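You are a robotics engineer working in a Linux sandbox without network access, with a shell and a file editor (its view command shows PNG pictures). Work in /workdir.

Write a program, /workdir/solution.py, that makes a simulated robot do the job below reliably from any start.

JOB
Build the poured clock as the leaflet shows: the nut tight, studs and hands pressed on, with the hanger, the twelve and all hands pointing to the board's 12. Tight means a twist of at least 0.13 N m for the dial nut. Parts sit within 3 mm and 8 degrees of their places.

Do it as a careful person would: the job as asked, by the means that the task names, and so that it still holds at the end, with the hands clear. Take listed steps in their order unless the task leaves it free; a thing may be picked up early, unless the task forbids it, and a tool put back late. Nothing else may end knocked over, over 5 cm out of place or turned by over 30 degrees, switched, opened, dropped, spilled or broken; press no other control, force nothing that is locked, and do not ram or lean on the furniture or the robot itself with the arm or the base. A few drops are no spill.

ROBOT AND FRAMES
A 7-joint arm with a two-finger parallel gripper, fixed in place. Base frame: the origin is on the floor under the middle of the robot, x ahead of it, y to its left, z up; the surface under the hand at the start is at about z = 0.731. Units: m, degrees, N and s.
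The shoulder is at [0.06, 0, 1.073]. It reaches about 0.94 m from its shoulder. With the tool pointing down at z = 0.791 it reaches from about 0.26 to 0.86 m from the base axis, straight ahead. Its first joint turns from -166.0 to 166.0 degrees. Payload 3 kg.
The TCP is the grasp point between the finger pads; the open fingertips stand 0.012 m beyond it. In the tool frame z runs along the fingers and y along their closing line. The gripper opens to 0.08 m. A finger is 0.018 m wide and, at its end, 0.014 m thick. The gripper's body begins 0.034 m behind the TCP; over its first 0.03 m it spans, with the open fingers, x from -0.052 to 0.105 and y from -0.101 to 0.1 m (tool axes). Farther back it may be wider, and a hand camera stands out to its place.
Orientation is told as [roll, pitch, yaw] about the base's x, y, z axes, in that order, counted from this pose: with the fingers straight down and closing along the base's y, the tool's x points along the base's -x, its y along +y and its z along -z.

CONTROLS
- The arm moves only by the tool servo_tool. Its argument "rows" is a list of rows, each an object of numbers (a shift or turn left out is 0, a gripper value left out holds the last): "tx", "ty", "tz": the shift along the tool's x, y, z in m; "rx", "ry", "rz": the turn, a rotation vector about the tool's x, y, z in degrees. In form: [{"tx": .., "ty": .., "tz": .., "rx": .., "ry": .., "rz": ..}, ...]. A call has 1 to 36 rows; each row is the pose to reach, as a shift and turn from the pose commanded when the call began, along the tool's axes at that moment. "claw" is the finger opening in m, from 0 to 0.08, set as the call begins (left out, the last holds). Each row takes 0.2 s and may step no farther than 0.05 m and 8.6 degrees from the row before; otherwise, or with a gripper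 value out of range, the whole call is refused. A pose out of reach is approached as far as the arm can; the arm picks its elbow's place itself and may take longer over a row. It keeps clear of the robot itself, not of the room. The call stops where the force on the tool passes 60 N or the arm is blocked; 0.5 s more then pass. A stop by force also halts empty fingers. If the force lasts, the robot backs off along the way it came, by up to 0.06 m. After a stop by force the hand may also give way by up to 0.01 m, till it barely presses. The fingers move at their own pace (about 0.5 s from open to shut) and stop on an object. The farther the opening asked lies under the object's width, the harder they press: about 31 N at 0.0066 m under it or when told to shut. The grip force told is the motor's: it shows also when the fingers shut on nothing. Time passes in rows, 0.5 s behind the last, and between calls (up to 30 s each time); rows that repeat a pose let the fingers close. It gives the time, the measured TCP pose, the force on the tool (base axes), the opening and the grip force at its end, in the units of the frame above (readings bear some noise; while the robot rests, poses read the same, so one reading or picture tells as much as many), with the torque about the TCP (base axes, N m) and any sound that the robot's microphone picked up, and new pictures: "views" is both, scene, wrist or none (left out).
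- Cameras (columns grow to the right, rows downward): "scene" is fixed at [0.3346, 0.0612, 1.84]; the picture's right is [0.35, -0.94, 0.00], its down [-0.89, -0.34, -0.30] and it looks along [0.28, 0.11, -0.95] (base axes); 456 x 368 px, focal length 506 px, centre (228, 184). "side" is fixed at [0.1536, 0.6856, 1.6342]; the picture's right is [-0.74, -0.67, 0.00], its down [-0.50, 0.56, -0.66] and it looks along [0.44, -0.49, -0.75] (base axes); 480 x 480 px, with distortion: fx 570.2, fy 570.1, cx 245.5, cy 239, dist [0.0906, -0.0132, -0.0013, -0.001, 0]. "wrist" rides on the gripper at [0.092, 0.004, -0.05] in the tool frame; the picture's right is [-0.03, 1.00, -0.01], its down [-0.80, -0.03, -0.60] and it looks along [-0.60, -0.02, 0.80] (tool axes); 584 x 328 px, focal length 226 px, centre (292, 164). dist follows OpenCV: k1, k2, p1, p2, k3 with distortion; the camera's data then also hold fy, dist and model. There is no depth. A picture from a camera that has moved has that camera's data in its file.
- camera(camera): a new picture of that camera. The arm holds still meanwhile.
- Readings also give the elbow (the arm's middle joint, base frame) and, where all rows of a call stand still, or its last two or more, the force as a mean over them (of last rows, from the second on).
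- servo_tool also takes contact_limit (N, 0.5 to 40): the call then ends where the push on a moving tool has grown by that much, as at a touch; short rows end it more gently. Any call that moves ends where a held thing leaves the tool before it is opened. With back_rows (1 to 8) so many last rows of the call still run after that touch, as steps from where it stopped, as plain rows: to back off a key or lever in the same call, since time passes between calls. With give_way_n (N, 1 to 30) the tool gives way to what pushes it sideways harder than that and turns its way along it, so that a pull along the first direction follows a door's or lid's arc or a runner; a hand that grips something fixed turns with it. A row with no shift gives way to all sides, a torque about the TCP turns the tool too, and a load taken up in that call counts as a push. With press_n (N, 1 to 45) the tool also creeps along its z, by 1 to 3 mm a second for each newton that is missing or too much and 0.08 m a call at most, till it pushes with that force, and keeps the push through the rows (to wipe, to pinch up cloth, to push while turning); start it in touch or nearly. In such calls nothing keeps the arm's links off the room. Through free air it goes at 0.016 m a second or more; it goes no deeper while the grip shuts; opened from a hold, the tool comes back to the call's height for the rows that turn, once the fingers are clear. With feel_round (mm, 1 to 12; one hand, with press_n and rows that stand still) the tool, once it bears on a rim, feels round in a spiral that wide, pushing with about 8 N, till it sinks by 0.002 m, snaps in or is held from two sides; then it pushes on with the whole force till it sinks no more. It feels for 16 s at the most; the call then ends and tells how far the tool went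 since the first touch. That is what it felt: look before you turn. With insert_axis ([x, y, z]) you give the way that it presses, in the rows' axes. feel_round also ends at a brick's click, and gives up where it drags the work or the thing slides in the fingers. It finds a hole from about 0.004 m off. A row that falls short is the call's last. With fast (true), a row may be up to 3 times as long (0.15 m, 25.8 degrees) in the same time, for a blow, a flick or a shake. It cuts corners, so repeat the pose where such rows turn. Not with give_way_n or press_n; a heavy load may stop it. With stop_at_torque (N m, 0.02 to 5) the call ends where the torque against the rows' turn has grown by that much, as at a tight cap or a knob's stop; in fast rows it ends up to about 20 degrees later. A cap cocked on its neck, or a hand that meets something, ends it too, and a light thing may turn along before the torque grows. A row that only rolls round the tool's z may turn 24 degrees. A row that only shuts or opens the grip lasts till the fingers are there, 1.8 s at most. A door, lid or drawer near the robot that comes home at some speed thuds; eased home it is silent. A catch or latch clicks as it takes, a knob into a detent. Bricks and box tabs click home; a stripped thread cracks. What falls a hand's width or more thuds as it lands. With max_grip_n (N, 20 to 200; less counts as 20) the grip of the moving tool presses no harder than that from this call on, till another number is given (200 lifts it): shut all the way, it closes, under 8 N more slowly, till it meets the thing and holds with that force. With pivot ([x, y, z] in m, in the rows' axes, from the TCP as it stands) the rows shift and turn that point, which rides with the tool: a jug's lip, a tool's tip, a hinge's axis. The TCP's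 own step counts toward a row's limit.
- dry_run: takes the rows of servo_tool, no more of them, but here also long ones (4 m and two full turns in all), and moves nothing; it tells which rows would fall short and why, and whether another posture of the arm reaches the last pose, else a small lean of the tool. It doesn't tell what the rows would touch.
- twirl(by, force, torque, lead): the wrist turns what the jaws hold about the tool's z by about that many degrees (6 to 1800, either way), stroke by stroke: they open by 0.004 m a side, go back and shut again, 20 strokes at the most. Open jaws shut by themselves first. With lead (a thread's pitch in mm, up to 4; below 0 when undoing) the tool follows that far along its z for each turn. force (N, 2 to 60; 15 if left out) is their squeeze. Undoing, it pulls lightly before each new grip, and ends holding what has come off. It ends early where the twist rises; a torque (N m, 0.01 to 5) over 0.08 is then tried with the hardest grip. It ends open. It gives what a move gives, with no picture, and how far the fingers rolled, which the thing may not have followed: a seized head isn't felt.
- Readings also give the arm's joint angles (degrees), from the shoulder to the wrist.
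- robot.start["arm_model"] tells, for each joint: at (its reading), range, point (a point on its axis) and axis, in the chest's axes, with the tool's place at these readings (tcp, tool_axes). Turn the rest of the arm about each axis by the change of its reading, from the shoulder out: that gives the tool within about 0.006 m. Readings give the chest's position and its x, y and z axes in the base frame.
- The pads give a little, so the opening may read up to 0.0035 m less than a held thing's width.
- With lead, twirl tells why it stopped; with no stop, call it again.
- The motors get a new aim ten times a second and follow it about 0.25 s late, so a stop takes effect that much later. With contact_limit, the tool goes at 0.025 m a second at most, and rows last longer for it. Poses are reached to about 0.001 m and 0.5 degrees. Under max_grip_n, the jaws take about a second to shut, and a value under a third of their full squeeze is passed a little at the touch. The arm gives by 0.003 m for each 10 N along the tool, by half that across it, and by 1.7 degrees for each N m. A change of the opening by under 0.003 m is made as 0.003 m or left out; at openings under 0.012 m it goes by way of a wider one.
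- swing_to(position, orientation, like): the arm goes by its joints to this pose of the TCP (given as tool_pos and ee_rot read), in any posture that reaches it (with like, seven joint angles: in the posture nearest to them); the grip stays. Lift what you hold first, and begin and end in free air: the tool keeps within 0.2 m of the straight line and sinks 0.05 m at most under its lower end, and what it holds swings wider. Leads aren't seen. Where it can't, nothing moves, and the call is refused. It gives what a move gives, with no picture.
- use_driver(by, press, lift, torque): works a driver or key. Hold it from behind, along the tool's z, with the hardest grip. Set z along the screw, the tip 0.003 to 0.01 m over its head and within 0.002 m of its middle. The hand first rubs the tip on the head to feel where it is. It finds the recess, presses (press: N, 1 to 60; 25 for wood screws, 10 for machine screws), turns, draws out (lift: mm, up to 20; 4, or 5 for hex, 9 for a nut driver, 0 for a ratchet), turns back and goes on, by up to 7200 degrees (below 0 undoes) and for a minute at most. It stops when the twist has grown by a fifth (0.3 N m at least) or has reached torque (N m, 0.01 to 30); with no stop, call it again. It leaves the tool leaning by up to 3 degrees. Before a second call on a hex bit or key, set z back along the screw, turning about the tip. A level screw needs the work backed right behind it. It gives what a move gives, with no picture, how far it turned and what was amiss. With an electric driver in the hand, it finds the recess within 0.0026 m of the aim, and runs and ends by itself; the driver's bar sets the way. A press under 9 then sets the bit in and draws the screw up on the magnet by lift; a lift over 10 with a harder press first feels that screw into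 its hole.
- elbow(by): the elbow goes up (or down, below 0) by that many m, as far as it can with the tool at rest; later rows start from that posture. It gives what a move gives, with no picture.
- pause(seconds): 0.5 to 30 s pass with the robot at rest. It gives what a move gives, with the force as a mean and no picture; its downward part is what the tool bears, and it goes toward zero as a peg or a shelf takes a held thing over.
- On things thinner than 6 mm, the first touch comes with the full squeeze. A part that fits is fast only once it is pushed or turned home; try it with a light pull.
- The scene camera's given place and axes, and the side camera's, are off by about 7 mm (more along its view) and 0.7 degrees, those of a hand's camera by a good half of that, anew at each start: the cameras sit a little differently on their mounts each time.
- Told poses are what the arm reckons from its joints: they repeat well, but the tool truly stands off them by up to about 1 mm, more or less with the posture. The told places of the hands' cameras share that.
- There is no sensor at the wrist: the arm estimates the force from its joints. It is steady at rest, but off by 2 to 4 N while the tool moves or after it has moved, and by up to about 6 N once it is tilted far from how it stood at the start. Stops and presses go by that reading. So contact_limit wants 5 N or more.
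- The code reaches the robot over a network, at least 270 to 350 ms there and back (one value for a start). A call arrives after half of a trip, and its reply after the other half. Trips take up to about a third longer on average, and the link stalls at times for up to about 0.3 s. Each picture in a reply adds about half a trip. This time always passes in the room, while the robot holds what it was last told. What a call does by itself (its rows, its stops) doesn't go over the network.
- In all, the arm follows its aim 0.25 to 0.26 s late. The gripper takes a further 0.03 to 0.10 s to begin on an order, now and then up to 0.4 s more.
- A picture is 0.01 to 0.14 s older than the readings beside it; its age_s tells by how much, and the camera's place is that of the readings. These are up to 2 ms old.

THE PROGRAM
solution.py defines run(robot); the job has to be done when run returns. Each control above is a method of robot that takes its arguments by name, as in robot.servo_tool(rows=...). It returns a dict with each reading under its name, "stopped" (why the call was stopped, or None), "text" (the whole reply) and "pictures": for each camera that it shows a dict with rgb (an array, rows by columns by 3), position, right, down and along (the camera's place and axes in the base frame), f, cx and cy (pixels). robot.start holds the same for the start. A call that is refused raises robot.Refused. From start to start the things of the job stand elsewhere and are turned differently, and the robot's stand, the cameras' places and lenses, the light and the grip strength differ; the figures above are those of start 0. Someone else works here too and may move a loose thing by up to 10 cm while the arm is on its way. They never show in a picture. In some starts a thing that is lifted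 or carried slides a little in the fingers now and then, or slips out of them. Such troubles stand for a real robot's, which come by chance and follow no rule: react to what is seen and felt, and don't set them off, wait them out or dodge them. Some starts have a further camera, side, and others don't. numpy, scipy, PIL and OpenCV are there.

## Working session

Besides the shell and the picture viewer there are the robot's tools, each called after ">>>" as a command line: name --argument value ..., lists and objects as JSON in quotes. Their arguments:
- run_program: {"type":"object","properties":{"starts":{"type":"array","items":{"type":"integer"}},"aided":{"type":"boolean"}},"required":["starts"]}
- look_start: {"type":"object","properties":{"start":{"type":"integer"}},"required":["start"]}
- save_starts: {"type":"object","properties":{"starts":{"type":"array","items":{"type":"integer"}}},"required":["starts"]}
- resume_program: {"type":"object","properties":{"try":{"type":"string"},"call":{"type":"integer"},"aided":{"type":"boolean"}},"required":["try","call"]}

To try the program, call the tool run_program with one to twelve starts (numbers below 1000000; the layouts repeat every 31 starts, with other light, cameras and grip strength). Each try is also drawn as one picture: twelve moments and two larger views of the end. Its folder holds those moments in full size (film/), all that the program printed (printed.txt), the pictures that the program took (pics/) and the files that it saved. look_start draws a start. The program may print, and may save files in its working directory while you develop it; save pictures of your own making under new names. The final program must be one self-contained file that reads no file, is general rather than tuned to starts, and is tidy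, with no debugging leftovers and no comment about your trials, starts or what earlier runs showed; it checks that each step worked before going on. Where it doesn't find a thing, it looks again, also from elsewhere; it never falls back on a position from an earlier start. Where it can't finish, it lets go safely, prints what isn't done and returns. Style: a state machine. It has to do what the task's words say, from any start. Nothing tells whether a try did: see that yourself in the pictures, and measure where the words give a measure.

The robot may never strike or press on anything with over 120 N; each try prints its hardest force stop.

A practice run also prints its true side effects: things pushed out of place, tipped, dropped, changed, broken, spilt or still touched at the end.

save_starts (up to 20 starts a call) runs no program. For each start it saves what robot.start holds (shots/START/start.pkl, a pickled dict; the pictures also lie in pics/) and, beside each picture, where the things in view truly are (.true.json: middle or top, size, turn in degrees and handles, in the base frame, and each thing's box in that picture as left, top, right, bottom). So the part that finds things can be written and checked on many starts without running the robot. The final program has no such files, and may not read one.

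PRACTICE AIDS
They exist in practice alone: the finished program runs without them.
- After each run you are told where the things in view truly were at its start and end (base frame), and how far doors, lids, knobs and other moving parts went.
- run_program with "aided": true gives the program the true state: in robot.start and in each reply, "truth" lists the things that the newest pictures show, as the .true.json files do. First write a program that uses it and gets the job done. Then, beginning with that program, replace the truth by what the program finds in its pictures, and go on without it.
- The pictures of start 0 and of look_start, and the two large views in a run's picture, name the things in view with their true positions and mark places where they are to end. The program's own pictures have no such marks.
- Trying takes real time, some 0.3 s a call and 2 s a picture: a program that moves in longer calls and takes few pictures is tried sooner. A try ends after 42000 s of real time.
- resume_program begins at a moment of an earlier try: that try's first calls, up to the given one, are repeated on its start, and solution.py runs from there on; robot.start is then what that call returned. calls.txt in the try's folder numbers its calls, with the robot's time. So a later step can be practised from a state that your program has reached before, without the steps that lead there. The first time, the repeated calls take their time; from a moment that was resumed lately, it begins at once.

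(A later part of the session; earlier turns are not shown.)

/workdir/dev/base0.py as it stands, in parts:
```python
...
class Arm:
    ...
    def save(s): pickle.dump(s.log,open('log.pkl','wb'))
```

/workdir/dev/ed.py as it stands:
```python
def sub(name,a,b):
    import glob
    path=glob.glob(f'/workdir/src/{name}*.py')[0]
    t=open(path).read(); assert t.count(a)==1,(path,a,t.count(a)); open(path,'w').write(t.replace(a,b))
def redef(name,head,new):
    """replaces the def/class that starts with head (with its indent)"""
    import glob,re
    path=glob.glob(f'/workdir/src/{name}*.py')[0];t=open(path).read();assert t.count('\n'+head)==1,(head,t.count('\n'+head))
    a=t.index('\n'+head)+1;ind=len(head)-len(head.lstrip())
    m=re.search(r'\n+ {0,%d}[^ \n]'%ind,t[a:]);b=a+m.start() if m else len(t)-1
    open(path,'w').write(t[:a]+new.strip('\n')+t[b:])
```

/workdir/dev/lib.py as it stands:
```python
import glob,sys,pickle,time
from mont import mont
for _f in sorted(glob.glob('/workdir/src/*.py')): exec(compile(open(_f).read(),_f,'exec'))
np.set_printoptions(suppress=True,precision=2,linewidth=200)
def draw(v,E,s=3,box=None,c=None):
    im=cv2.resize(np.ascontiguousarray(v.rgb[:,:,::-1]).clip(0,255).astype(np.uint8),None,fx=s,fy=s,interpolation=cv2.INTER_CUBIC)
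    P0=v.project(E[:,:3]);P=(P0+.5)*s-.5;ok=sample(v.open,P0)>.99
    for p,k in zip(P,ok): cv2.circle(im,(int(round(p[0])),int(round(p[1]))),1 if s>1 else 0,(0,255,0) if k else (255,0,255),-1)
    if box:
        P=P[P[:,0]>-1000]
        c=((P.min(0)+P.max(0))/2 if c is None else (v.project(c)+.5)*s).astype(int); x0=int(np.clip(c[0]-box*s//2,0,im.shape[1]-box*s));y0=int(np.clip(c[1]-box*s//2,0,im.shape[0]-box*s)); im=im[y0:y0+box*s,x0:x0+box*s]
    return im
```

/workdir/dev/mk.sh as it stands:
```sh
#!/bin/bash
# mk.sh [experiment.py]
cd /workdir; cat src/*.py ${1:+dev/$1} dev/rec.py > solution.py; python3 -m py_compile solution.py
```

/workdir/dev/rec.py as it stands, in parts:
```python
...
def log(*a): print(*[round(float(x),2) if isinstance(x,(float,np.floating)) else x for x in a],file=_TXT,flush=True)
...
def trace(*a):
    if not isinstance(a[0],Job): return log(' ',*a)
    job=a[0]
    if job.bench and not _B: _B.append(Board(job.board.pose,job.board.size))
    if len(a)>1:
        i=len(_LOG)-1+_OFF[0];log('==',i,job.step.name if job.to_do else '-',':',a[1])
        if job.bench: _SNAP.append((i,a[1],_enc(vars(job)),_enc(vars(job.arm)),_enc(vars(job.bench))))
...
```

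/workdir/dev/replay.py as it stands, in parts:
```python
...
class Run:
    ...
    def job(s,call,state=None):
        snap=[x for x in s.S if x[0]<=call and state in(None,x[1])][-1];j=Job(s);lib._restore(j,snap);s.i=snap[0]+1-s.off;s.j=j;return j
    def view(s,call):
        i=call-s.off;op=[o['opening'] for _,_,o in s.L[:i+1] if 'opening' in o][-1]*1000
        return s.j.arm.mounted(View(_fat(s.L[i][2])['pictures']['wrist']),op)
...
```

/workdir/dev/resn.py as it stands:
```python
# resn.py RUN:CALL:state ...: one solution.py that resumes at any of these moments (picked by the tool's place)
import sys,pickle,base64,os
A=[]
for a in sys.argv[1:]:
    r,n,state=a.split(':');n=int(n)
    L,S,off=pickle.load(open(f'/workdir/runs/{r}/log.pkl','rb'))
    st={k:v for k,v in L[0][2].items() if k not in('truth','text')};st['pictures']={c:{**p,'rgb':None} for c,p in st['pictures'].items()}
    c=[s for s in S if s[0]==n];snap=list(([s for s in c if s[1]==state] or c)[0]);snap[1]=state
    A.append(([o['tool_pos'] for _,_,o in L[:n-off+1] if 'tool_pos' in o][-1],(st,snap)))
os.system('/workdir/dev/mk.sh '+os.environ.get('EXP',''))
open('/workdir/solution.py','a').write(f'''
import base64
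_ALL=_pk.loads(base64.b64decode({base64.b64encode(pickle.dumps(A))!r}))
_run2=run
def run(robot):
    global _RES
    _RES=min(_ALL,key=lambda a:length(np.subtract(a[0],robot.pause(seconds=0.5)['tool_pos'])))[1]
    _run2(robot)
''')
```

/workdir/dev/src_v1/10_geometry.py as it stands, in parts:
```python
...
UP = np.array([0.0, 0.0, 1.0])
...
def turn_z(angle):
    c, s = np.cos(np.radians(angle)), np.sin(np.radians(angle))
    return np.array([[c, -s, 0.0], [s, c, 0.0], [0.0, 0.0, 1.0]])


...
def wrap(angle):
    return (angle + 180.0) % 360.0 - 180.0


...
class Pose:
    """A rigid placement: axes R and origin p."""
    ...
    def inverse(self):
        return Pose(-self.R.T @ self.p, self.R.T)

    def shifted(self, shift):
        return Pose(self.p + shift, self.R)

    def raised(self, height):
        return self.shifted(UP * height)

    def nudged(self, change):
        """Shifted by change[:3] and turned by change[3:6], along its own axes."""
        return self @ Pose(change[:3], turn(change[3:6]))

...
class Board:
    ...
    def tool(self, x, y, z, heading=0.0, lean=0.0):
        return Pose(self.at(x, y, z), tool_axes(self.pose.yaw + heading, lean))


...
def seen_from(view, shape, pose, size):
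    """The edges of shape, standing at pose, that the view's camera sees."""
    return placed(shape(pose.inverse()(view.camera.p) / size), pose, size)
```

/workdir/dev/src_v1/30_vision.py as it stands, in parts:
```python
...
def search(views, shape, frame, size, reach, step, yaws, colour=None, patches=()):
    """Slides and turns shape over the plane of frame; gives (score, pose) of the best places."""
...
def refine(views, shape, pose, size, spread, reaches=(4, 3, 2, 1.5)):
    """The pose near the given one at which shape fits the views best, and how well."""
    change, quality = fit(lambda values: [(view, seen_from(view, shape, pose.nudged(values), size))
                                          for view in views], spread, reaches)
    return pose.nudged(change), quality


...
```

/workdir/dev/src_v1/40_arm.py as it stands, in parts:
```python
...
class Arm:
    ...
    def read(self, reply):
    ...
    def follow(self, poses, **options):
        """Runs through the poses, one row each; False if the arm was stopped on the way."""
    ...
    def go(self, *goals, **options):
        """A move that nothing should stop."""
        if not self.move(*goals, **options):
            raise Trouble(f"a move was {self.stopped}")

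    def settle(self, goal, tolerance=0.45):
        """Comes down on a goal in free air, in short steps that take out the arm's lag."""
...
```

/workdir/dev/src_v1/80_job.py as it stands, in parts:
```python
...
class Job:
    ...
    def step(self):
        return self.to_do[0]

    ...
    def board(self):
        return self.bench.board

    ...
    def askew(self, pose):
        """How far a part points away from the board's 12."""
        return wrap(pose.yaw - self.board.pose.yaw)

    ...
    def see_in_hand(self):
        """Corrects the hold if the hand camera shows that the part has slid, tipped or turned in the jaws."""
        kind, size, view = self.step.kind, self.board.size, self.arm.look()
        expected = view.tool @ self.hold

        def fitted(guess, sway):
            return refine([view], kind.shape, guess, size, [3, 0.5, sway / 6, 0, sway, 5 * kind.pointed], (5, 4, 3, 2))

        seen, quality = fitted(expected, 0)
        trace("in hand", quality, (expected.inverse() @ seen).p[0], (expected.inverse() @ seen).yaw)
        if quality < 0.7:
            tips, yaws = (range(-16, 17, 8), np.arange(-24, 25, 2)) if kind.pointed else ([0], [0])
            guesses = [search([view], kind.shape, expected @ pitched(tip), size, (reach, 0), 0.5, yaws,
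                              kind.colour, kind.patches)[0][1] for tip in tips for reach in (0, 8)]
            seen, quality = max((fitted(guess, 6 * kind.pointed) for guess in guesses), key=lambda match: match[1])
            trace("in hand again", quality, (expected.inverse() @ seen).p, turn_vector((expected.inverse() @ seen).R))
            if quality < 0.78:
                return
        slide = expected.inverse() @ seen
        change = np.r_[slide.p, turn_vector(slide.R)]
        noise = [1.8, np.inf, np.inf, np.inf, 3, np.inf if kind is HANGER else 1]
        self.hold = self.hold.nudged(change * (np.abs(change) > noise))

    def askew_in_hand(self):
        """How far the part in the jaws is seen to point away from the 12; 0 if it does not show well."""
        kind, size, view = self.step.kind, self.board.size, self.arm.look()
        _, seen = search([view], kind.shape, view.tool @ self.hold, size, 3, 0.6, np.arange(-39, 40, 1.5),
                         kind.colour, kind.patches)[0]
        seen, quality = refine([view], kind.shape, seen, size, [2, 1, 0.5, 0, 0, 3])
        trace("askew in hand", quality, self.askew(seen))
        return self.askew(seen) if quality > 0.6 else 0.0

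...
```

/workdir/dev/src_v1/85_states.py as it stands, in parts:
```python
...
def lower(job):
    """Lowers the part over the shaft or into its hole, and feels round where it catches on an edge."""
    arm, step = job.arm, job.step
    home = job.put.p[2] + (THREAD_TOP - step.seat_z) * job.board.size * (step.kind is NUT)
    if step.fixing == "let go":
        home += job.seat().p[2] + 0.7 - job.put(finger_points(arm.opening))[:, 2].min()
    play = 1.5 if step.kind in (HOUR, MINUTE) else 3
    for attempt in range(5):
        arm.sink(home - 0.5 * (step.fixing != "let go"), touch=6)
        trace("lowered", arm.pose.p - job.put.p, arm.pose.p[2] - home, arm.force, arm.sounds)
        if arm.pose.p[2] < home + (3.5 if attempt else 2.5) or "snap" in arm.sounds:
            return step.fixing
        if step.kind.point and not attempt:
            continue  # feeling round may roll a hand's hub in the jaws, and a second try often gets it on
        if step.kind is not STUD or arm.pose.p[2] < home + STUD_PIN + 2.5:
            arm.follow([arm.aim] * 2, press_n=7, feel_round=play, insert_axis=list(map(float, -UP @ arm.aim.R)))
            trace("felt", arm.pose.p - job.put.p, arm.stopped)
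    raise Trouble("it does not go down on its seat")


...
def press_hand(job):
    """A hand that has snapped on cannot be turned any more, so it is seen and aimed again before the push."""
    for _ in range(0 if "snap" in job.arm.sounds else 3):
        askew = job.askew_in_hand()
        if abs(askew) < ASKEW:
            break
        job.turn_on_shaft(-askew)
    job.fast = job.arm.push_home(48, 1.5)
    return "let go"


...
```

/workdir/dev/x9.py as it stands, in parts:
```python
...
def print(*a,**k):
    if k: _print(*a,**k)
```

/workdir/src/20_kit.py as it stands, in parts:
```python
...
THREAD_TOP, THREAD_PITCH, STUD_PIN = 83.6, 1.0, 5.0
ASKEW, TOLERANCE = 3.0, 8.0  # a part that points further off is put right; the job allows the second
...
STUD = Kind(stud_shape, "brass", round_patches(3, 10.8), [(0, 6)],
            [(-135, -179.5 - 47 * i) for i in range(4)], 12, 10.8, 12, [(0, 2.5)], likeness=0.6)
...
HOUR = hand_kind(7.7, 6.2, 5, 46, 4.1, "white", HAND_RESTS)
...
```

```bash
cd /workdir; awk '/#296 /{p=1} /^== .*stud at 6 : recover/{p=0} p' runs/076_start99/log.txt | grep -v "T rubber\|T brass\|T dial\|T clock hanger\|hand \[" | cut -c1-160 | sed 's/  */ /g' | tail -32; cat > dev/t43.py <<'EOF'
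import glob,re
n=0
for f in sorted(glob.glob('/workdir/runs/0[4-7]*/log.txt')):
    t=open(f).read()
    for b in t.split('\n== ')[1:]:
        h=b.split('\n')[0]
        if 'stud' in h and ': lower' in h:
            n+=1
            L=re.findall(r'lowered (\[.*?\])',b)
            tl=re.findall(r'T poured.*tilt (\d+)',b)
            if len(L)>1 or any(int(x)>1 for x in tl): print(f.split('/')[-2],h,[re.sub(' +',' ',x) for x in L],tl)
print(n)
for f in sorted(glob.glob('/workdir/runs/0[67]*/log.txt')):
    t=open(f).read();a=re.findall(r'askew in hand (\S+) (\S+)',t)
    if a: print(f.split('/')[-2],' '.join(':'.join(x) for x in a))
EOF
python3 dev/t43.py
```

```text
 T poured clock face [ 1.1 -0.3 79.9] yaw -2 tilt 5 z [67.5 92.2]
 T clock movement [ 0.3 0.3 84. ] yaw -2 tilt 5 z [ 55.2 113.8]
 p -2.0 [-2.8 -3.2 13.7]
 #299 596s servo {'rows': 2} [-28.1 21.4 99. ] [ 1.9 0. 116.2] F [-9.3, 3.1, 27.8] o 79.8 0.1 
 T poured clock face [ 0.4 -1.1 79.9] yaw -2 tilt 5 z [67.5 92.2]
 T hour stud [-69.9 0.9 79.9] yaw -79 tilt 2 z [72.7 88.1]
 T clock movement [-0.4 -0.5 84. ] yaw -1 tilt 5 z [ 55.2 113.8]
 p -2.2 [-3.2 -2.9 17.4]
 #300 597s servo {'rows': 2} [-28.2 21.3 98.8] [ 1.7 0.1 116.1] F [-8.0, 3.1, 30.5] o 80.0 0.1 
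 T poured clock face [ 0.4 -1.1 79.9] yaw -2 tilt 6 z [68.5 91.2]
 T clock movement [-0.4 -0.5 84. ] yaw -1 tilt 6 z [ 55.2 113.8]
 p -2.4 [-1.9 -2.9 20.1]
 #301 598s servo {'rows': 2} [-28.1 21.2 98.7] [ 1.6 0.1 116. ] F [-9.4, 2.3, 33.9] o 79.8 0.0 
 p -2.5 [-3.3 -3.7 23.5]
 #302 600s servo {'rows': 2} [-28.2 21.3 98.2] [ 1.1 0.2 116. ] F [-10.6, 2.9, 36.7] o 79.8 0.0 {'heard': 'snap'}
 p -3.0 [-4.5 -3.1 26.3]
 #303 601s servo {'rows': 3} [-26.1 24.8 100.7] [ 4.2 -0.3 115.3] F [-2.2, -5.3, 11.7] o 79.8 0.2 
 T poured clock face [ 2.4 1.3 83. ] yaw -3 tilt 7 z [ 65.5 100.4]
 T hour stud [72.7 -0.8 94.3] yaw -109 tilt 7 z [ 86. 102.5]
 T hour stud [-69.6 4.6 83. ] yaw -80 tilt 6 z [74.7 92.2]
 T clock movement [ 1.6 1.9 87.1] yaw -1 tilt 6 z [ 56.2 117.9]
 #304 602s servo {'rows': 1} [-29.3 23.8 138.7] [ 5. -0.6 115.2] F [-1.1, -0.1, 0.3] o 80.0 0.2 
 T poured clock face [ 1.1 -0.3 79.9] yaw -3 tilt 6 z [67.5 92.2]
 T hour stud [-70.1 2.4 78.8] yaw -80 tilt 6 z [70.6 87.1]
 T clock movement [ 0.3 0.3 84. ] yaw -1 tilt 6 z [ 55.2 113.8]
== 304 stud at 6 : check
 #305 608s servo {'rows': 21, 'claw': 0.06} [ 16.3 5.1 148.8] [ 0.5 0.1 -0.1] F [-0.9, -0.4, 0.6] o 60.1 0.1 
 #306 camera {'camera': 'wrist'} 
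 #307 612s servo {'rows': 17, 'claw': 0.06} [ 0.3 15.9 153.4] [ 0.3 -0.5 90.1] F [-0.3, 0.3, -0.6] o 60.1 0.1 
 #308 camera {'camera': 'wrist'} 
 sight 0.33 [ 1.5 -1. ] 87.32 0.68 [ 1.6 -0.6]
 TROUBLE check the clock does not look as it should
047_start46 269 stud at 12 : lower ['[0.2 0.4 3.5]', '[1.5 1.2 0. ]'] ['4', '4']
047_start50 332 stud at 6 : lower ['[-0.2 -0.5 14.5]', '[-0.8 -0.9 13.2]', '[-1.5 -0.9 13.1]', '[-3.8 -5.6 7.5]'] ['0', '7', '6', '8', '6', '15', '25', '48']
047_start53 335 stud at 3 : lower ['[-0.6 0.7 5. ]', '[-0.2 -1.6 2. ]'] ['0']
050_start67 244 stud at 12 : lower ['[-0.3 -0.7 3.5]', '[-1.2 -1. 1.4]'] ['0']
055_start69 348 stud at 9 : lower ['[0.2 0.8 2.8]', '[-2.6 0.3 0.6]'] ['0']
055_start70 436 stud at 12 : lower ['[ 0. -0.3 4.5]', '[ 1.3 -0.1 2.1]'] ['7', '9']
076_start99 284 stud at 6 : lower ['[ 0.1 -0.5 3.8]', '[-1. -0.3 1.7]'] ['0', '7', '7']
202
069_start81 0.72:9.35 0.69:0.02 0.83:-1.36 0.83:0.54
070_start83 0.75:1.11 0.78:0.02 0.79:-1.34
071_start85 0.88:0.1 0.84:-0.23
076_start107 0.83:0.77 0.88:-0.37 0.77:0.2
076_start87 0.88:-0.07 0.89:-0.13 0.74:0.21
076_start88 0.86:0.84 0.86:-0.86 0.89:-0.23
076_start89 0.85:-0.6 0.91:-0.6 0.87:0.32
076_start90 0.6:-14.29 0.84:-0.66 0.78:-0.97
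076_start92 0.78:-0.84 0.84:-0.07 0.75:0.32
076_start96 0.91:0.3 0.91:-0.24 0.92:-0.49
076_start97 0.87:-0.05 0.85:-0.67
076_start98 0.78:0.29 0.9:-0.47 0.87:0.06
```

```bash
cd /workdir/runs/076_start99; ls film | head -20; python3 -c "
from PIL import Image
import glob
f=sorted(glob.glob('pics/*wrist.png'))[-2:]+sorted(glob.glob('../076_start90/pics/*wrist.png'))[-16:-14]
W=Image.new('RGB',(584*2,328*2))
for i,k in enumerate(f): W.paste(Image.open(k),(i%2*584,i//2*328))
W.save('/tmp/m.png');print(f)"
```

```text
00_0s.png
01_43s.png
02_81s.png
03_118s.png
04_163s.png
05_232s.png
06_371s.png
07_513s.png
08_633s.png
09_683s.png
10_732s.png
11_773s.png
['pics/436_wrist.png', 'pics/438_wrist.png', '../076_start90/pics/529_wrist.png', '../076_start90/pics/537_wrist.png']
```

View /tmp/m.png

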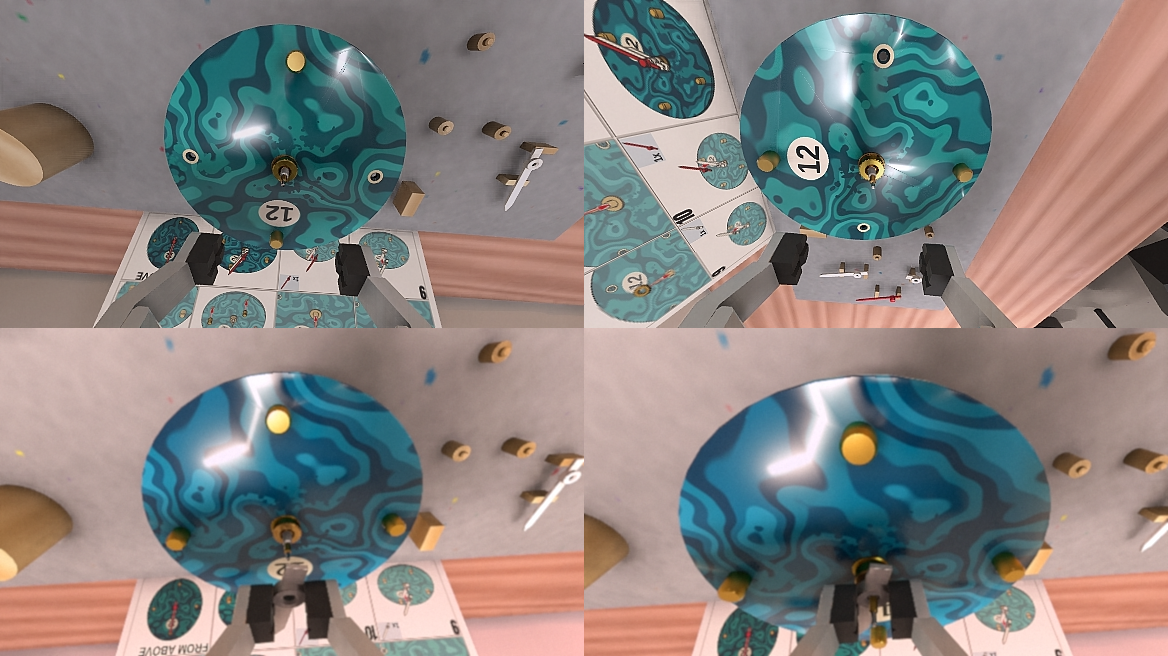

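```bash
cd /workdir; cat > dev/t44.py <<'EOF'
import glob,re,numpy as np
Z=[]
for f in sorted(glob.glob('/workdir/runs/0[3-7]*/log.txt')):
    t=open(f).read();B=t.split('\n== ')[1:]
    for i,b in enumerate(B):
        h=b.split('\n')[0]
        if 'stud' in h and ': lower' in h:
            L=re.findall(r'lowered (\[.*?\])',b)
            if not L: continue
            Z.append(float(L[0].strip('[]').split()[2]))
            if len(L)>1:
                print('---',f.split('/')[-2],h)
                pre=[l for l in B[i-1].split('\n') if re.search('T hour stud|servo|in hand',l)][-2:]
                for l in pre+b.split('\n')[1:]:
                    if re.search('T hour stud|servo|lowered|T poured',l): print(re.sub(' +',' ',l)[:120])
                    if 'felt' in l: break
print(np.histogram(Z,np.arange(-2,6,.5)))
EOF
python3 dev/t44.py
```

```text
--- 037_start8 440 stud at 12 : lower
 #440 878s servo {'rows': 1} [ 74.6 -0. 102.9] [0. 0.1 0.1] F [0.7, 0.5, 0.6] o 10.0 33.2 
 T hour stud [73.8 0.7 89.6] yaw 169 tilt 0 z [82.2 96.9]
 #441 880s servo {'rows': 5, 'contact_limit': 6} [74.4 -0.1 96.9] [0. 0.1 0.1] F [0.4, 0.1, 2.9] o 10.0 33.0 stopped in 
 T hour stud [73.8 0.7 84.3] yaw 169 tilt 0 z [75.9 91.7]
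 lowered [-0.2 0.4 5.7] 5.7 [0.4 0.1 2.9] 
 #442 884s servo {'rows': 2, 'press_n': 7, 'feel_round': 3} [73.2 0.8 91.5] [0. 0.1 0.1] F [-1.4, -2.3, 2.5] o 10.0 32.7
 T poured clock face [ 1.4 1. 74.8] yaw 1 tilt 2 z [68.5 81.1]
 T hour stud [ 1. 72.6 81.1] yaw -53 tilt 2 z [72.7 89.6]
 T hour stud [73. 1.4 78. ] yaw 169 tilt 3 z [70.6 86.4]
--- 038_start8 422 stud at 6 : lower
 #422 839s servo {'rows': 1} [-78.8 -1. 103.7] [ -1. 69.3 -180.1] F [0.3, 0.5, 3.0] o 9.9 33.0 
 T hour stud [-68.5 -0.7 92.7] yaw 180 tilt 1 z [ 85.4 101.1]
 #423 840s servo {'rows': 5, 'contact_limit': 6} [-78.9 -1.1 101.1] [ -1.3 68.8 -179.8] F [1.0, 0.2, 2.0] o 9.9 32.6 {'o
 T hour stud [-68.5 -0.7 90.6] yaw -179 tilt 1 z [82.2 98. ]
 lowered [ 0.1 0.2 11. ] 11.05 [1. 0.2 2. ] 
 #424 853s servo {'rows': 2, 'press_n': 7, 'feel_round': 3} [-78.7 -2.8 92.4] [ -0.8 68.5 -179.3] F [-0.6, 0.1, 2.6] o 9
 T poured clock face [ 2.2 0.3 72.7] yaw 1 tilt 0 z [70.6 75.9]
 T hour stud [-69.2 -1.5 81.1] yaw -179 tilt 1 z [73.8 89.6]
--- 039_start27 233 stud at 12 : lower
 #233 486s servo {'rows': 1} [ 73.2 -0.7 102.8] [0. 0.2 0.2] F [1.6, -0.1, 0.2] o 9.9 63.0 
 T hour stud [72.5 -1.3 90.2] yaw -129 tilt 0 z [82.8 98.6]
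 #234 488s servo {'rows': 5, 'contact_limit': 6} [73.8 -0.4 95.8] [0. 0.1 0.2] F [1.2, 0.0, -0.1] o 9.9 62.9 stopped in 
 T hour stud [73.1 -0.4 83.9] yaw -129 tilt 0 z [75.5 91.3]
 lowered [-0. 0.6 4.8] 4.8 [ 1.2 0. -0.1] 
 #235 502s servo {'rows': 2, 'press_n': 7, 'feel_round': 3} [77.5 -0.2 89.4] [-0.1 0.7 0.2] F [0.2, -0.3, 2.8] o 9.9 63.
 T poured clock face [ 4.3 1. 83.9] yaw -2 tilt 11 z [ 63.9 103.9]
 T hour stud [75.5 -0.8 77.6] yaw -128 tilt 9 z [68.1 86. ]
--- 047_start46 269 stud at 12 : lower
 #269 566s servo {'rows': 1} [ 71.1 0.3 104.9] [ 0.1 8. -225.1] F [-0.7, -0.1, 1.5] o 9.9 31.6 
 T hour stud [71.6 -0.5 91.4] yaw 38 tilt 0 z [83. 98.7]
 #270 568s servo {'rows': 5, 'contact_limit': 6} [71.2 0.3 96. ] [ 0.1 8. -225.1] F [-0.4, 0.8, 1.5] o 9.9 31.8 stopped 
 T hour stud [72.4 0.1 82. ] yaw 38 tilt 0 z [74.6 89.3]
 lowered [0.2 0.4 3.5] 3.53 [-0.4 0.8 1.5] 
 #271 584s servo {'rows': 2, 'press_n': 7, 'feel_round': 3} [72.5 0. 92.5] [ 0.2 7.7 -225.1] F [-3.2, -0.5, 2.4] o 9.9 3
 T poured clock face [ 1.3 -0.1 75.7] yaw 0 tilt 4 z [67.3 84.1]
 T hour stud [73. -0.7 78.8] yaw 39 tilt 5 z [70.4 87.2]
--- 047_start50 332 stud at 6 : lower
 T hour stud [-71.6 -0.8 95. ] yaw -10 tilt 0 z [ 87.6 102.4]
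 #332 638s servo {'rows': 1} [-71.4 -0.8 106.9] [ 0. -0.1 0.1] F [0.1, -1.3, 6.7] o 10.0 48.8 
 #333 640s servo {'rows': 5, 'contact_limit': 6} [-71.4 -0.9 106.9] [0. 0. 0.1] F [0.9, -0.9, 1.7] o 10.0 49.4 stopped i
 T poured clock face [ 0.9 -1.3 73.8] yaw 1 tilt 0 z [70.6 77. ]
 T hour stud [72.3 0.3 80.1] yaw 180 tilt 0 z [71.6 87.6]
 lowered [-0.2 -0.5 14.5] 14.45 [ 0.9 -0.9 1.7] 
 #334 657s servo {'rows': 2, 'press_n': 7, 'feel_round': 3} [-72.1 -1.2 105.1] [-0.3 -0.1 -0.8] F [0.9, -2.6, 5.1] o 10.
 T poured clock face [ 0. -0.6 80.1] yaw 1 tilt 7 z [67.4 93.9]
 T hour stud [69.9 0.7 93.9] yaw 180 tilt 7 z [ 85.4 102.4]
 T hour stud [-72.2 -1.6 93.9] yaw -11 tilt 0 z [ 85.4 101.4]
--- 047_start53 335 stud at 3 : lower
 #335 652s servo {'rows': 1} [ -1.4 -69.4 102.5] [ 0.1 -0.1 0.3] F [-2.6, -1.4, -0.5] o 10.7 38.1 
 T hour stud [ -1.9 -68.9 90.5] yaw 101 tilt 0 z [82.4 97.6]
 #336 654s servo {'rows': 5, 'contact_limit': 6} [ -1.5 -69.2 95.5] [ 0.1 -0.1 0.3] F [-2.3, -1.3, -0.6] o 10.7 38.1 sto
 T hour stud [ -1.9 -68.9 82.4] yaw 101 tilt 0 z [75.4 90.5]
 lowered [-0.6 0.7 5. ] 4.96 [-2.3 -1.3 -0.6] 
 #337 662s servo {'rows': 2, 'press_n': 7, 'feel_round': 3} [ -2.3 -71.4 92.3] [ 0.3 -0.5 0.4] F [-2.0, -1.8, 1.6] o 10.
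 T poured clock face [-0.6 0.7 73.3] yaw -2 tilt 0 z [70.3 76.4]
 T hour stud [ -3.4 -71.5 80.4] yaw 101 tilt 0 z [72.3 87.5]
 T hour stud [-71.1 2.5 78.4] yaw 130 tilt 0 z [71.3 86.5]
--- 050_start67 244 stud at 12 : lower
 #244 458s servo {'rows': 1} [ 71.1 -3. 102.8] [-0.2 -0.1 0.1] F [-0.6, -0.1, 2.3] o 10.5 43.6 
 T hour stud [70.2 -3. 90.6] yaw -33 tilt 0 z [82.6 98.7]
 #245 460s servo {'rows': 5, 'contact_limit': 6} [70.6 -3.9 94.6] [-0.2 -0.1 0.1] F [0.1, 1.4, 1.4] o 10.5 42.9 stopped 
 T hour stud [70. -3.9 82.6] yaw -33 tilt 0 z [74.6 90.6]
 lowered [-0.3 -0.7 3.5] 3.5 [0.1 1.4 1.4] 
 #246 467s servo {'rows': 2, 'press_n': 7, 'feel_round': 3} [69.3 -3.8 92.6] [-0.4 -0.7 0.1] F [1.0, 0.3, 2.9] o 10.5 43
 T poured clock face [-2. -0.8 73.6] yaw -2 tilt 0 z [70.6 76.6]
 T hour stud [69. -3.7 80.6] yaw -33 tilt 1 z [72.6 88.6]
--- 055_start69 348 stud at 9 : lower
 #348 676s servo {'rows': 1} [ -0.7 79.7 100.3] [ 0.4 80.2 91.9] F [2.2, -2.2, 1.6] o 9.2 58.5 
 T hour stud [-0.1 70.1 91.6] yaw -152 tilt 8 z [ 83. 100.2]
 #349 678s servo {'rows': 5, 'contact_limit': 6} [-1. 81.3 90.1] [ 0.5 80.2 92. ] F [0.7, 0.6, 2.4] o 9.2 58.8 stopped i
 T hour stud [-1. 71.3 81.9] yaw -152 tilt 8 z [73.3 90.5]
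 lowered [0.2 0.8 2.8] 2.84 [0.7 0.6 2.4] 
 #350 695s servo {'rows': 2, 'press_n': 7, 'feel_round': 3} [-4. 81.2 87.9] [-1.3 81.9 91.1] F [4.2, -1.6, 8.7] o 9.2 59
 T poured clock face [-0.2 0.6 73.3] yaw 3 tilt 0 z [70.1 76.5]
 T hour stud [70.8 3.6 78.7] yaw 101 tilt 0 z [71.1 86.2]
 T hour stud [-3.3 70.5 79.7] yaw -151 tilt 6 z [71.1 88.3]
--- 055_start70 436 stud at 12 : lower
 #436 889s servo {'rows': 1} [ 71.5 2.4 104.1] [ 0.2 -0.1 0.3] F [1.1, 0.8, 1.4] o 9.5 43.9 
 T hour stud [71.5 2.4 87.9] yaw -49 tilt 0 z [80.5 96.3]
 #437 891s servo {'rows': 5, 'contact_limit': 6} [71.9 2. 96.6] [ 0.2 -0.1 0.4] F [0.4, 1.2, 1.8] o 9.5 43.4 stopped in 
 lowered [ 0. -0.3 4.5] 4.47 [0.4 1.2 1.8] 
 #438 908s servo {'rows': 2, 'press_n': 7, 'feel_round': 3} [73.1 1.7 94.6] [ 0.1 -0.2 -0.7] F [-2.7, 3.1, 7.8] o 9.9 44
 T poured clock face [ 1. -2.9 79.5] yaw 4 tilt 7 z [65.8 93.1]
 T hour stud [73.1 1. 78.4] yaw -52 tilt 5 z [70. 86.8]
 T hour stud [-137.8 -229.5 15.3] yaw -34 tilt 0 z [ 8. 23.7]
 T hour stud [-137.8 -275.7 15.3] yaw 166 tilt 0 z [ 8. 23.7]
 T hour stud [-137.7 -323.4 15.3] yaw -77 tilt 0 z [ 8. 23.7]
--- 076_start99 284 stud at 6 : lower
 #284 556s servo {'rows': 1} [-70.3 -1.1 102.8] [-0.1 0. -0.1] F [0.4, -1.0, 1.1] o 9.9 64.4 
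 T hour stud [-71.2 -0.7 89.1] yaw -75 tilt 0 z [80.9 96.3]
 #285 558s servo {'rows': 5, 'contact_limit': 6} [-70.4 -1.1 94.9] [-0.1 0. -0.1] F [0.4, -0.2, 2.0] o 9.9 65.2 stopped 
 T poured clock face [-0.4 -0.5 73.7] yaw 0 tilt 0 z [70.6 76.8]
 T hour stud [-71.2 -0.7 80.9] yaw -75 tilt 0 z [73.7 89.1]
 lowered [ 0.1 -0.5 3.8] 3.85 [ 0.4 -0.2 2. ] 
 #286 576s servo {'rows': 2, 'press_n': 7, 'feel_round': 3} [-71.5 -0.6 92.6] [-0.5 -0.1 -0.2] F [0.3, -9.4, 9.8] o 9.9 
 T poured clock face [-1. -1.3 80.9] yaw 0 tilt 7 z [67.5 94.3]
 T hour stud [69. -0.4 95.3] yaw -107 tilt 7 z [ 86. 103.5]
 T hour stud [-72. 0. 78.8] yaw -76 tilt 3 z [70.6 87.1]
(array([  0,   0,   1,   4,   3,  91, 102,  14,   2,   1,   0,   3,   0,
         2,   1]), array([-2. , -1.5, -1. , -0.5,  0. ,  0.5,  1. ,  1.5,  2. ,  2.5,  3. ,
        3.5,  4. ,  4.5,  5. ,  5.5]))
```

```bash
cd /workdir/dev; cat > t45.py <<'EOF'
from replay import *
import re,lib
out=[];part=int(sys.argv[1])
for n,f in enumerate(sorted(glob.glob('/workdir/runs/0[4-7]*/log.txt'))):
    d=f.split('/')[-2]
    if n%2!=part or d[:3] not in('047','050','055','067','069','076'): continue
    try: R=Run(d)
    except Exception: continue
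    for b in open(f).read().split('\n== ')[1:]:
        h=b.split('\n')[0]
        m=re.search(r'#(\d+) camera .*wrist',b)
        if not(('hand : carry' in h) and m): continue
        j=R.job(int(h.split()[0]),'carry');c=int(m[1]);v=R.view(c);j.arm.look=lambda:v
        T=[t for t in R.L[c-R.off][2].get('truth',[]) if t['name']==j.step.name and 'centre' in t]
        if not T: continue
        got=[];lib.trace=lambda *a:got.append(a);j.askew_in_hand()
        true=wrap(T[0]['yaw']+90-j.board.pose.yaw)
        print('%.2f err %.1f true %.0f tilt %d'%(got[0][1],got[0][2]-true,true,T[0]['tilt']),d,h,flush=True)
EOF
export OMP_NUM_THREADS=1; python3 t45.py 0 > /tmp/a0 & python3 t45.py 1 > /tmp/a1; wait; cat /tmp/a0 /tmp/a1 | wc -l; sort /tmp/a0 /tmp/a1 | awk '$1<0.66 || $3>2 || $3<-2 || $5>3 || $5<-3'
```

```text
135
0.51 err 16.3 true -14 tilt 0 076_start90 473 hour hand : carry
0.82 err -0.1 true 8 tilt 0 047_start46 420 hour hand : carry
0.86 err 0.5 true -8 tilt 1 047_start53 476 second hand : carry
0.87 err -180.2 true 180 tilt 175 047_start31 649 second hand : carry
0.88 err 0.1 true 5 tilt 1 047_start53 445 minute hand : carry
```

```bash
cd /workdir/dev; cat > t46.py <<'EOF'
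from replay import *
R=Run('076_start90');ims=[]
for call,st,c in((473,'carry',476),(483,'press hand',484)):
    j=R.job(call,st);v=R.view(c);k=HOUR;sz=j.board.size;e=v.tool@j.hold
    for y in range(-24,10,4):
        sc,g=search([v],k.shape,e,sz,3,.6,[y],k.colour,k.patches)[0]
        g2,q=refine([v],k.shape,g,sz,[2,1,.5,0,0,3]);g3,q3=refine([v],k.shape,e.nudged([0,0,0,0,0,y]),sz,[2,.5,.5,0,0,3])
        print(y,'%.2f'%sc,(e.inverse()@g).p,'q %.2f %.1f'%(q,j.askew(g2)),(e.inverse()@g2).p,'| %.2f %.1f'%(q3,j.askew(g3)),(e.inverse()@g3).p)
    g3,q3=refine([v],k.shape,e.nudged([0,0,0,0,0,-14]),sz,[2,.5,.5,0,0,3])
    ims+=[draw(v,np.array([[0,0,0,0,0,0.]]),4,150,e.p) if 0 else draw(v,seen_from(v,k.shape,g3,sz)[:1],4,150,e.p),draw(v,seen_from(v,k.shape,g3,sz),4,150,e.p)]
cv2.imwrite('/tmp/m.png',np.vstack([np.hstack(ims[:2]),np.hstack(ims[2:])]))
EOF
OMP_NUM_THREADS=1 python3 t46.py
```

```text
-24 0.28 [ 0.  -1.2  0. ] q 0.62 -22.5 [ 0.31 -0.91  0.16] | 0.58 -22.0 [ 0.63 -0.4  -0.02]
-20 0.28 [ 0.  -1.8  0. ] q 0.60 -18.5 [ 0.52 -1.23  0.11] | 0.81 -14.4 [ 0.59 -0.2   0.01]
-16 0.35 [ 0.6 -0.6  0. ] q 0.83 -14.1 [ 0.73 -0.32 -0.04] | 0.81 -14.3 [ 0.64 -0.23 -0.02]
-12 0.35 [-0.  -0.6  0. ] q 0.83 -14.0 [ 0.67 -0.35 -0.01] | 0.83 -14.1 [ 0.72 -0.28 -0.06]
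-8 0.38 [-1.8  1.8  0. ] q 0.47 -8.2 [-2.24  1.78 -0.01] | 0.58 -7.2 [ 0.48 -0.01  0.07]
-4 0.40 [-1.8  2.4  0. ] q 0.36 -3.2 [-1.78  2.99  0.05] | 0.54 -4.6 [ 0.34 -0.35  0.1 ]
0 0.46 [0.  2.4 0. ] q 0.34 -0.4 [0.2  3.2  0.01] | 0.40 -1.3 [0.3  0.06 0.12]
4 0.45 [0.6 0.6 0. ] q 0.55 6.7 [0.65 0.37 0.03] | 0.52 6.8 [0.57 0.14 0.03]
8 0.44 [0.6 0.  0. ] q 0.61 11.4 [ 0.87  0.23 -0.07] | 0.69 11.5 [ 0.78  0.2  -0.04]
-24 0.21 [-0.6 -1.2  0. ] q 0.51 -20.9 [ 0.29 -1.58  0.11] | 0.55 -24.3 [ 0.81 -0.35 -0.01]
-20 0.29 [0.6 1.8 0. ] q 0.51 -18.4 [1.34 1.42 0.09] | 0.65 -15.1 [ 0.82 -0.27  0.02]
-16 0.43 [0.6 0.  0. ] q 0.62 -14.6 [ 0.96 -0.27 -0.09] | 0.64 -14.6 [ 0.88 -0.27 -0.04]
-12 0.47 [0.6 0.  0. ] q 0.60 -14.3 [ 0.97 -0.31 -0.11] | 0.62 -14.4 [ 0.91 -0.27 -0.07]
-8 0.39 [ 0.6 -0.6  0. ] q 0.60 -7.2 [ 0.6  -1.08  0.01] | 0.55 -9.3 [ 0.8  -0.08 -0.04]
-4 0.37 [-0.6 -2.4  0. ] q 0.43 -3.5 [ 0.13 -2.67  0.09] | 0.42 -2.0 [0.64 0.09 0.02]
0 0.31 [-0.6  2.4  0. ] q 0.57 -1.7 [-0.17  3.36 -0.03] | 0.48 -1.5 [ 0.65 -0.03  0.02]
4 0.25 [0.  0.6 0. ] q 0.62 7.4 [0.89 0.36 0.04] | 0.62 7.6 [ 1.01  0.29 -0.03]
8 0.28 [0.  0.6 0. ] q 0.56 7.6 [0.89 0.34 0.07] | 0.54 7.9 [ 0.91  0.21 -0.01]
```

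View /tmp/m.png

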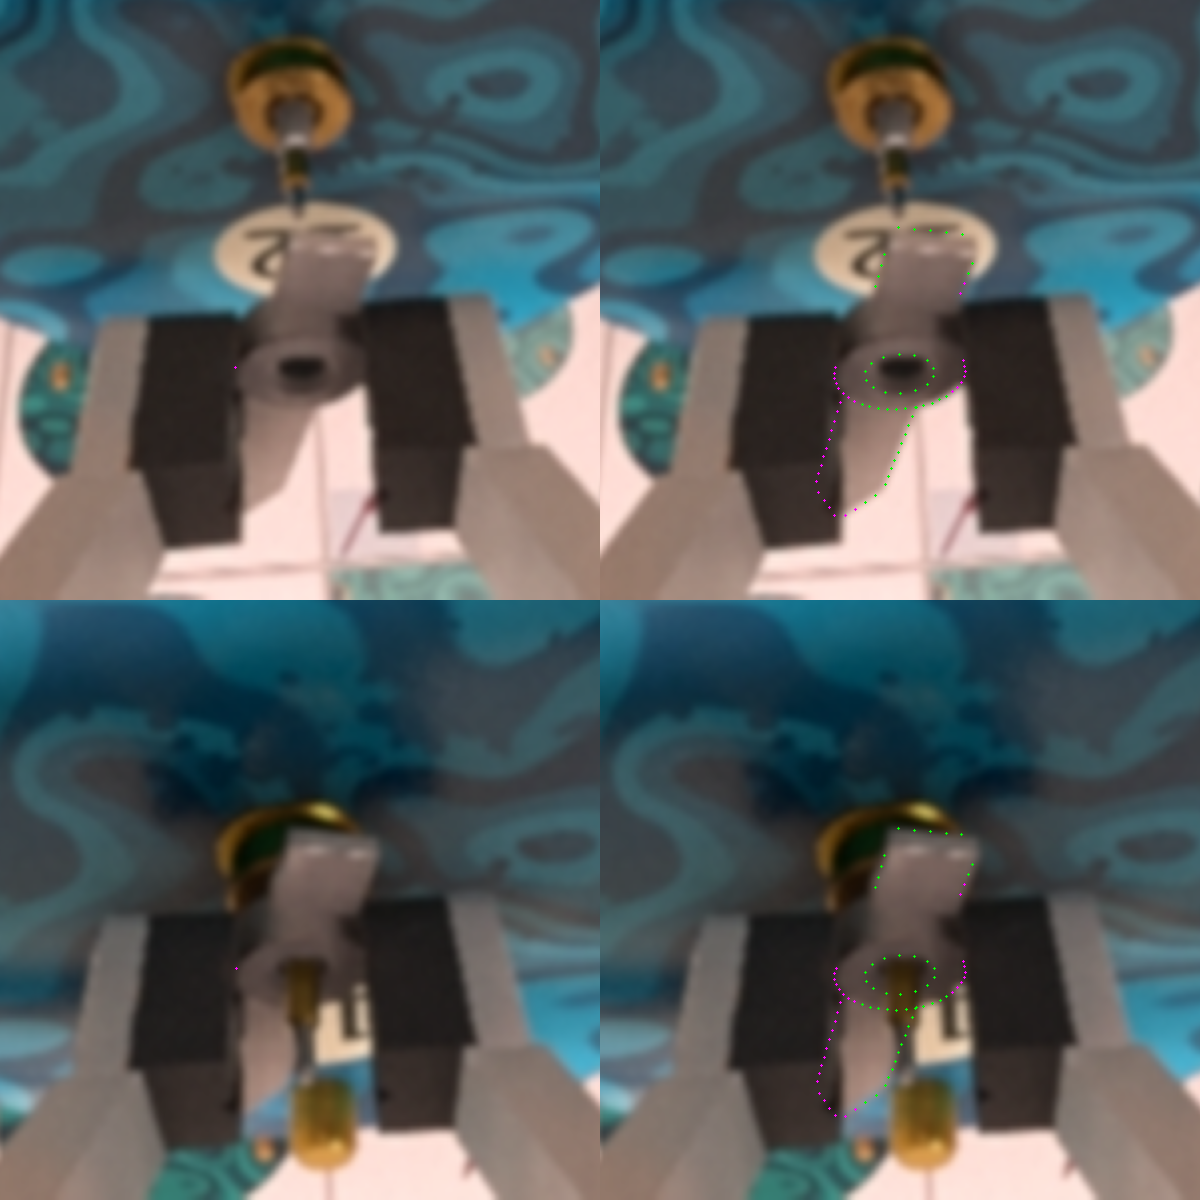

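```bash
cd /workdir/dev; cat > /tmp/e.py <<'EOF'
from ed import *
sub('80','''            seen, quality = max((fitted(guess, 6 * kind.pointed)''','''            guesses += [expected @ Pose(R=turn_z(yaw)) for yaw in yaws[::2]]
            seen, quality = max((fitted(guess, 6 * kind.pointed)''')
sub('80','''away from the 12; 0 if it does not show well."""''','''away from the 12, and whether it shows clearly."""''')
sub('80','''        return self.askew(seen) if quality > 0.6 else 0.0''','''        return self.askew(seen), quality > 0.66''')
sub('85','''        askew = job.askew_in_hand()
        if abs(askew) < ASKEW:
            break
''','''        askew, clearly = job.askew_in_hand()
        if abs(askew) < ASKEW:
            break
        if not clearly:
            return "let go"
''')
sub('85','''        if step.kind is not STUD or arm.pose.p[2] < home + STUD_PIN + 2.5:
            arm.follow([arm.aim] * 2, press_n=7, feel_round=play, insert_axis=list(map(float, -UP @ arm.aim.R)))
            trace("felt", arm.pose.p - job.put.p, arm.stopped)
''','''        if step.kind is STUD:  # feeling round would tip the face, so it is set down anew a little aside
            arm.go(arm.aim.raised(STUD_PIN), pace=10)
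            arm.settle(job.put.shifted(turn_z(90 * attempt) @ [1.3, 0, 2 * STUD_PIN]))
        else:
            arm.follow([arm.aim] * 2, press_n=7, feel_round=play, insert_axis=list(map(float, -UP @ arm.aim.R)))
            trace("felt", arm.pose.p - job.put.p, arm.stopped)
''')
EOF
PYTHONPATH=. python3 /tmp/e.py; cat x6.py; EXP=x6.py python3 resn.py "076_start90:483:press hand" 076_start90:479:carry 076_start99:284:lower 047_start53:335:lower; grep -n "^== 335" ../runs/047_start53/log.txt
```

```text
STATES['next step']=lambda job:None
736:== 335 stud at 3 : lower
```

>>> resume_program --try "076_start90" --call 483 --aided true

```text
start 90: the simulator could not run this start; take another
```

>>> resume_program --try "076_start99" --call 284 --aided true

```text
start 99: the program ran to its end; ended at 684 s after 81 calls; force stops 0; side effects: none; picture: runs/078_start99/film.png
truly, at the start (base frame, m): clock hanger middle [0.712, 0.541, 0.761], turned -50.0 degrees; rubber washer middle [0.63, 0.474, 0.759], turned -50.0 degrees; poured clock face middle [0.929, 0.178, 0.799], turned -61.0 degrees; brass washer middle [0.592, 0.517, 0.759], turned -54.0 degrees; dial nut middle [0.573, 0.428, 0.757], turned -55.0 degrees; hour stud middle [0.754, 0.148, 0.757], turned 65.0 degrees; hour stud middle [0.783, 0.112, 0.757], turned -122.0 degrees; hour stud middle [0.812, 0.077, 0.757], turned -118.0 degrees; hour stud middle [0.841, 0.042, 0.757], turned -9.0 degrees; hour hand middle [0.491, 0.508, 0.759], turned 115.0 degrees; minute hand middle [0.599, 0.599, 0.759], turned -37.0 degrees; second hand middle [0.496, 0.615, 0.761], turned -32.0 degrees
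truly, at the end (base frame, m): poured clock face middle [0.744, 0.365, 0.813], turned -50.0 degrees; brass washer middle [0.744, 0.365, 0.817], turned -83.0 degrees; dial nut middle [0.744, 0.366, 0.821], turned -122.0 degrees; hour stud middle [0.797, 0.41, 0.819], turned -156.0 degrees; hour stud middle [0.783, 0.113, 0.757], turned -122.0 degrees; hour stud middle [0.692, 0.321, 0.819], turned -127.0 degrees; hour stud middle [0.841, 0.042, 0.757], turned -9.0 degrees; hour hand middle [0.491, 0.508, 0.759], turned 115.0 degrees; minute hand middle [0.599, 0.599, 0.759], turned -37.0 degrees; second hand middle [0.496, 0.615, 0.761], turned -32.0 degrees; clock movement middle [0.744, 0.366, 0.818], turned -51.0 degrees; clock work board middle [0.729, 0.354, 0.769], turned -51.0 degrees; clock leaflet middle [0.931, 0.52, 0.86], turned -50.0 degrees
stud at 6, lower: it does not go down on its seat
```

>>> resume_program --try "076_start90" --call 479 --aided true

```text
start 90: the program ran to its end; ended at 907 s after 24 calls; force stops 0; side effects: none; picture: runs/079_start90/film.png
truly, at the start (base frame, m): clock hanger middle [0.673, 0.465, 0.77], turned -47.0 degrees; rubber washer middle [0.597, 0.393, 0.768], turned -47.0 degrees; poured clock face middle [0.911, 0.125, 0.807], turned 112.0 degrees; brass washer middle [0.557, 0.435, 0.768], turned 146.0 degrees; dial nut middle [0.544, 0.345, 0.766], turned -44.0 degrees; hour stud middle [0.739, 0.079, 0.766], turned -65.0 degrees; hour stud middle [0.77, 0.045, 0.766], turned -113.0 degrees; hour stud middle [0.801, 0.012, 0.766], turned -106.0 degrees; hour stud middle [0.832, -0.021, 0.766], turned -69.0 degrees; hour hand middle [0.46, 0.424, 0.768], turned -14.0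 degrees; minute hand middle [0.559, 0.516, 0.768], turned -47.0 degrees; second hand middle [0.465, 0.52, 0.769], turned -47.0 degrees
truly, at the end (base frame, m): clock hanger middle [0.73, 0.307, 0.808], turned -45.0 degrees; rubber washer middle [0.717, 0.294, 0.817], turned -61.0 degrees; poured clock face middle [0.717, 0.294, 0.822], turned -47.0 degrees; brass washer middle [0.717, 0.293, 0.825], turned 138.0 degrees; dial nut middle [0.717, 0.294, 0.829], turned 26.0 degrees; hour stud middle [0.766, 0.341, 0.827], turned -60.0 degrees; hour stud middle [0.764, 0.244, 0.827], turned -108.0 degrees; hour stud middle [0.667, 0.247, 0.827], turned -104.0 degrees; hour stud middle [0.67, 0.343, 0.827], turned -63.0 degrees; hour hand middle [0.727, 0.303, 0.837], turned -47.0 degrees; minute hand middle [0.559, 0.516, 0.768], turned -47.0 degrees; second hand middle [0.465, 0.52, 0.769], turned -47.0 degrees; clock movement middle [0.717, 0.294, 0.826], turned -47.0 degrees; clock work board middle [0.702, 0.281, 0.777], turned -47.0 degrees; clock leaflet middle [0.892, 0.458, 0.869], turned -47.0 degrees
```

>>> resume_program --try "047_start53" --call 335 --aided true

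```text
start 53: the program ran to its end; ended at 714 s after 45 calls; force stops 0; side effects: none; picture: runs/080_start53/film.png
truly, at the start (base frame, m): clock hanger middle [0.691, 0.399, 0.761], turned -60.0 degrees; rubber washer middle [0.598, 0.344, 0.759], turned -60.0 degrees; poured clock face middle [0.854, -0.003, 0.8], turned 98.0 degrees; brass washer middle [0.567, 0.396, 0.759], turned -73.0 degrees; dial nut middle [0.535, 0.307, 0.757], turned 117.0 degrees; hour stud middle [0.67, -0.004, 0.757], turned -80.0 degrees; hour stud middle [0.694, -0.044, 0.757], turned 41.0 degrees; hour stud middle [0.718, -0.084, 0.757], turned 71.0 degrees; hour stud middle [0.741, -0.125, 0.757], turned 153.0 degrees; hour hand middle [0.462, 0.406, 0.759], turned 111.0 degrees; minute hand middle [0.589, 0.476, 0.759], turned -59.0 degrees; second hand middle [0.494, 0.502, 0.761], turned -60.0 degrees; clock movement middle [0.695, 0.218, 0.819], turned -60.0 degrees; clock work board middle [0.678, 0.208, 0.769], turned -60.0 degrees
truly, at the end (base frame, m): clock hanger middle [0.713, 0.227, 0.801], turned -62.0 degrees; rubber washer middle [0.696, 0.218, 0.81], turned -49.0 degrees; poured clock face middle [0.695, 0.218, 0.815], turned -62.0 degrees; brass washer middle [0.696, 0.218, 0.818], turned -81.0 degrees; dial nut middle [0.696, 0.218, 0.822], turned -119.0 degrees; hour stud middle [0.758, 0.252, 0.82], turned -79.0 degrees; hour stud middle [0.729, 0.156, 0.82], turned 42.0 degrees; hour stud middle [0.633, 0.185, 0.82], turned 71.0 degrees; hour stud middle [0.741, -0.125, 0.757], turned 153.0 degrees; hour hand middle [0.462, 0.406, 0.759], turned 111.0 degrees; minute hand middle [0.589, 0.476, 0.759], turned -59.0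 degrees; second hand middle [0.494, 0.502, 0.761], turned -60.0 degrees; clock movement middle [0.696, 0.218, 0.819], turned -60.0 degrees; clock work board middle [0.679, 0.208, 0.769], turned -60.0 degrees; clock leaflet middle [0.922, 0.334, 0.859], turned -60.0 degrees
```

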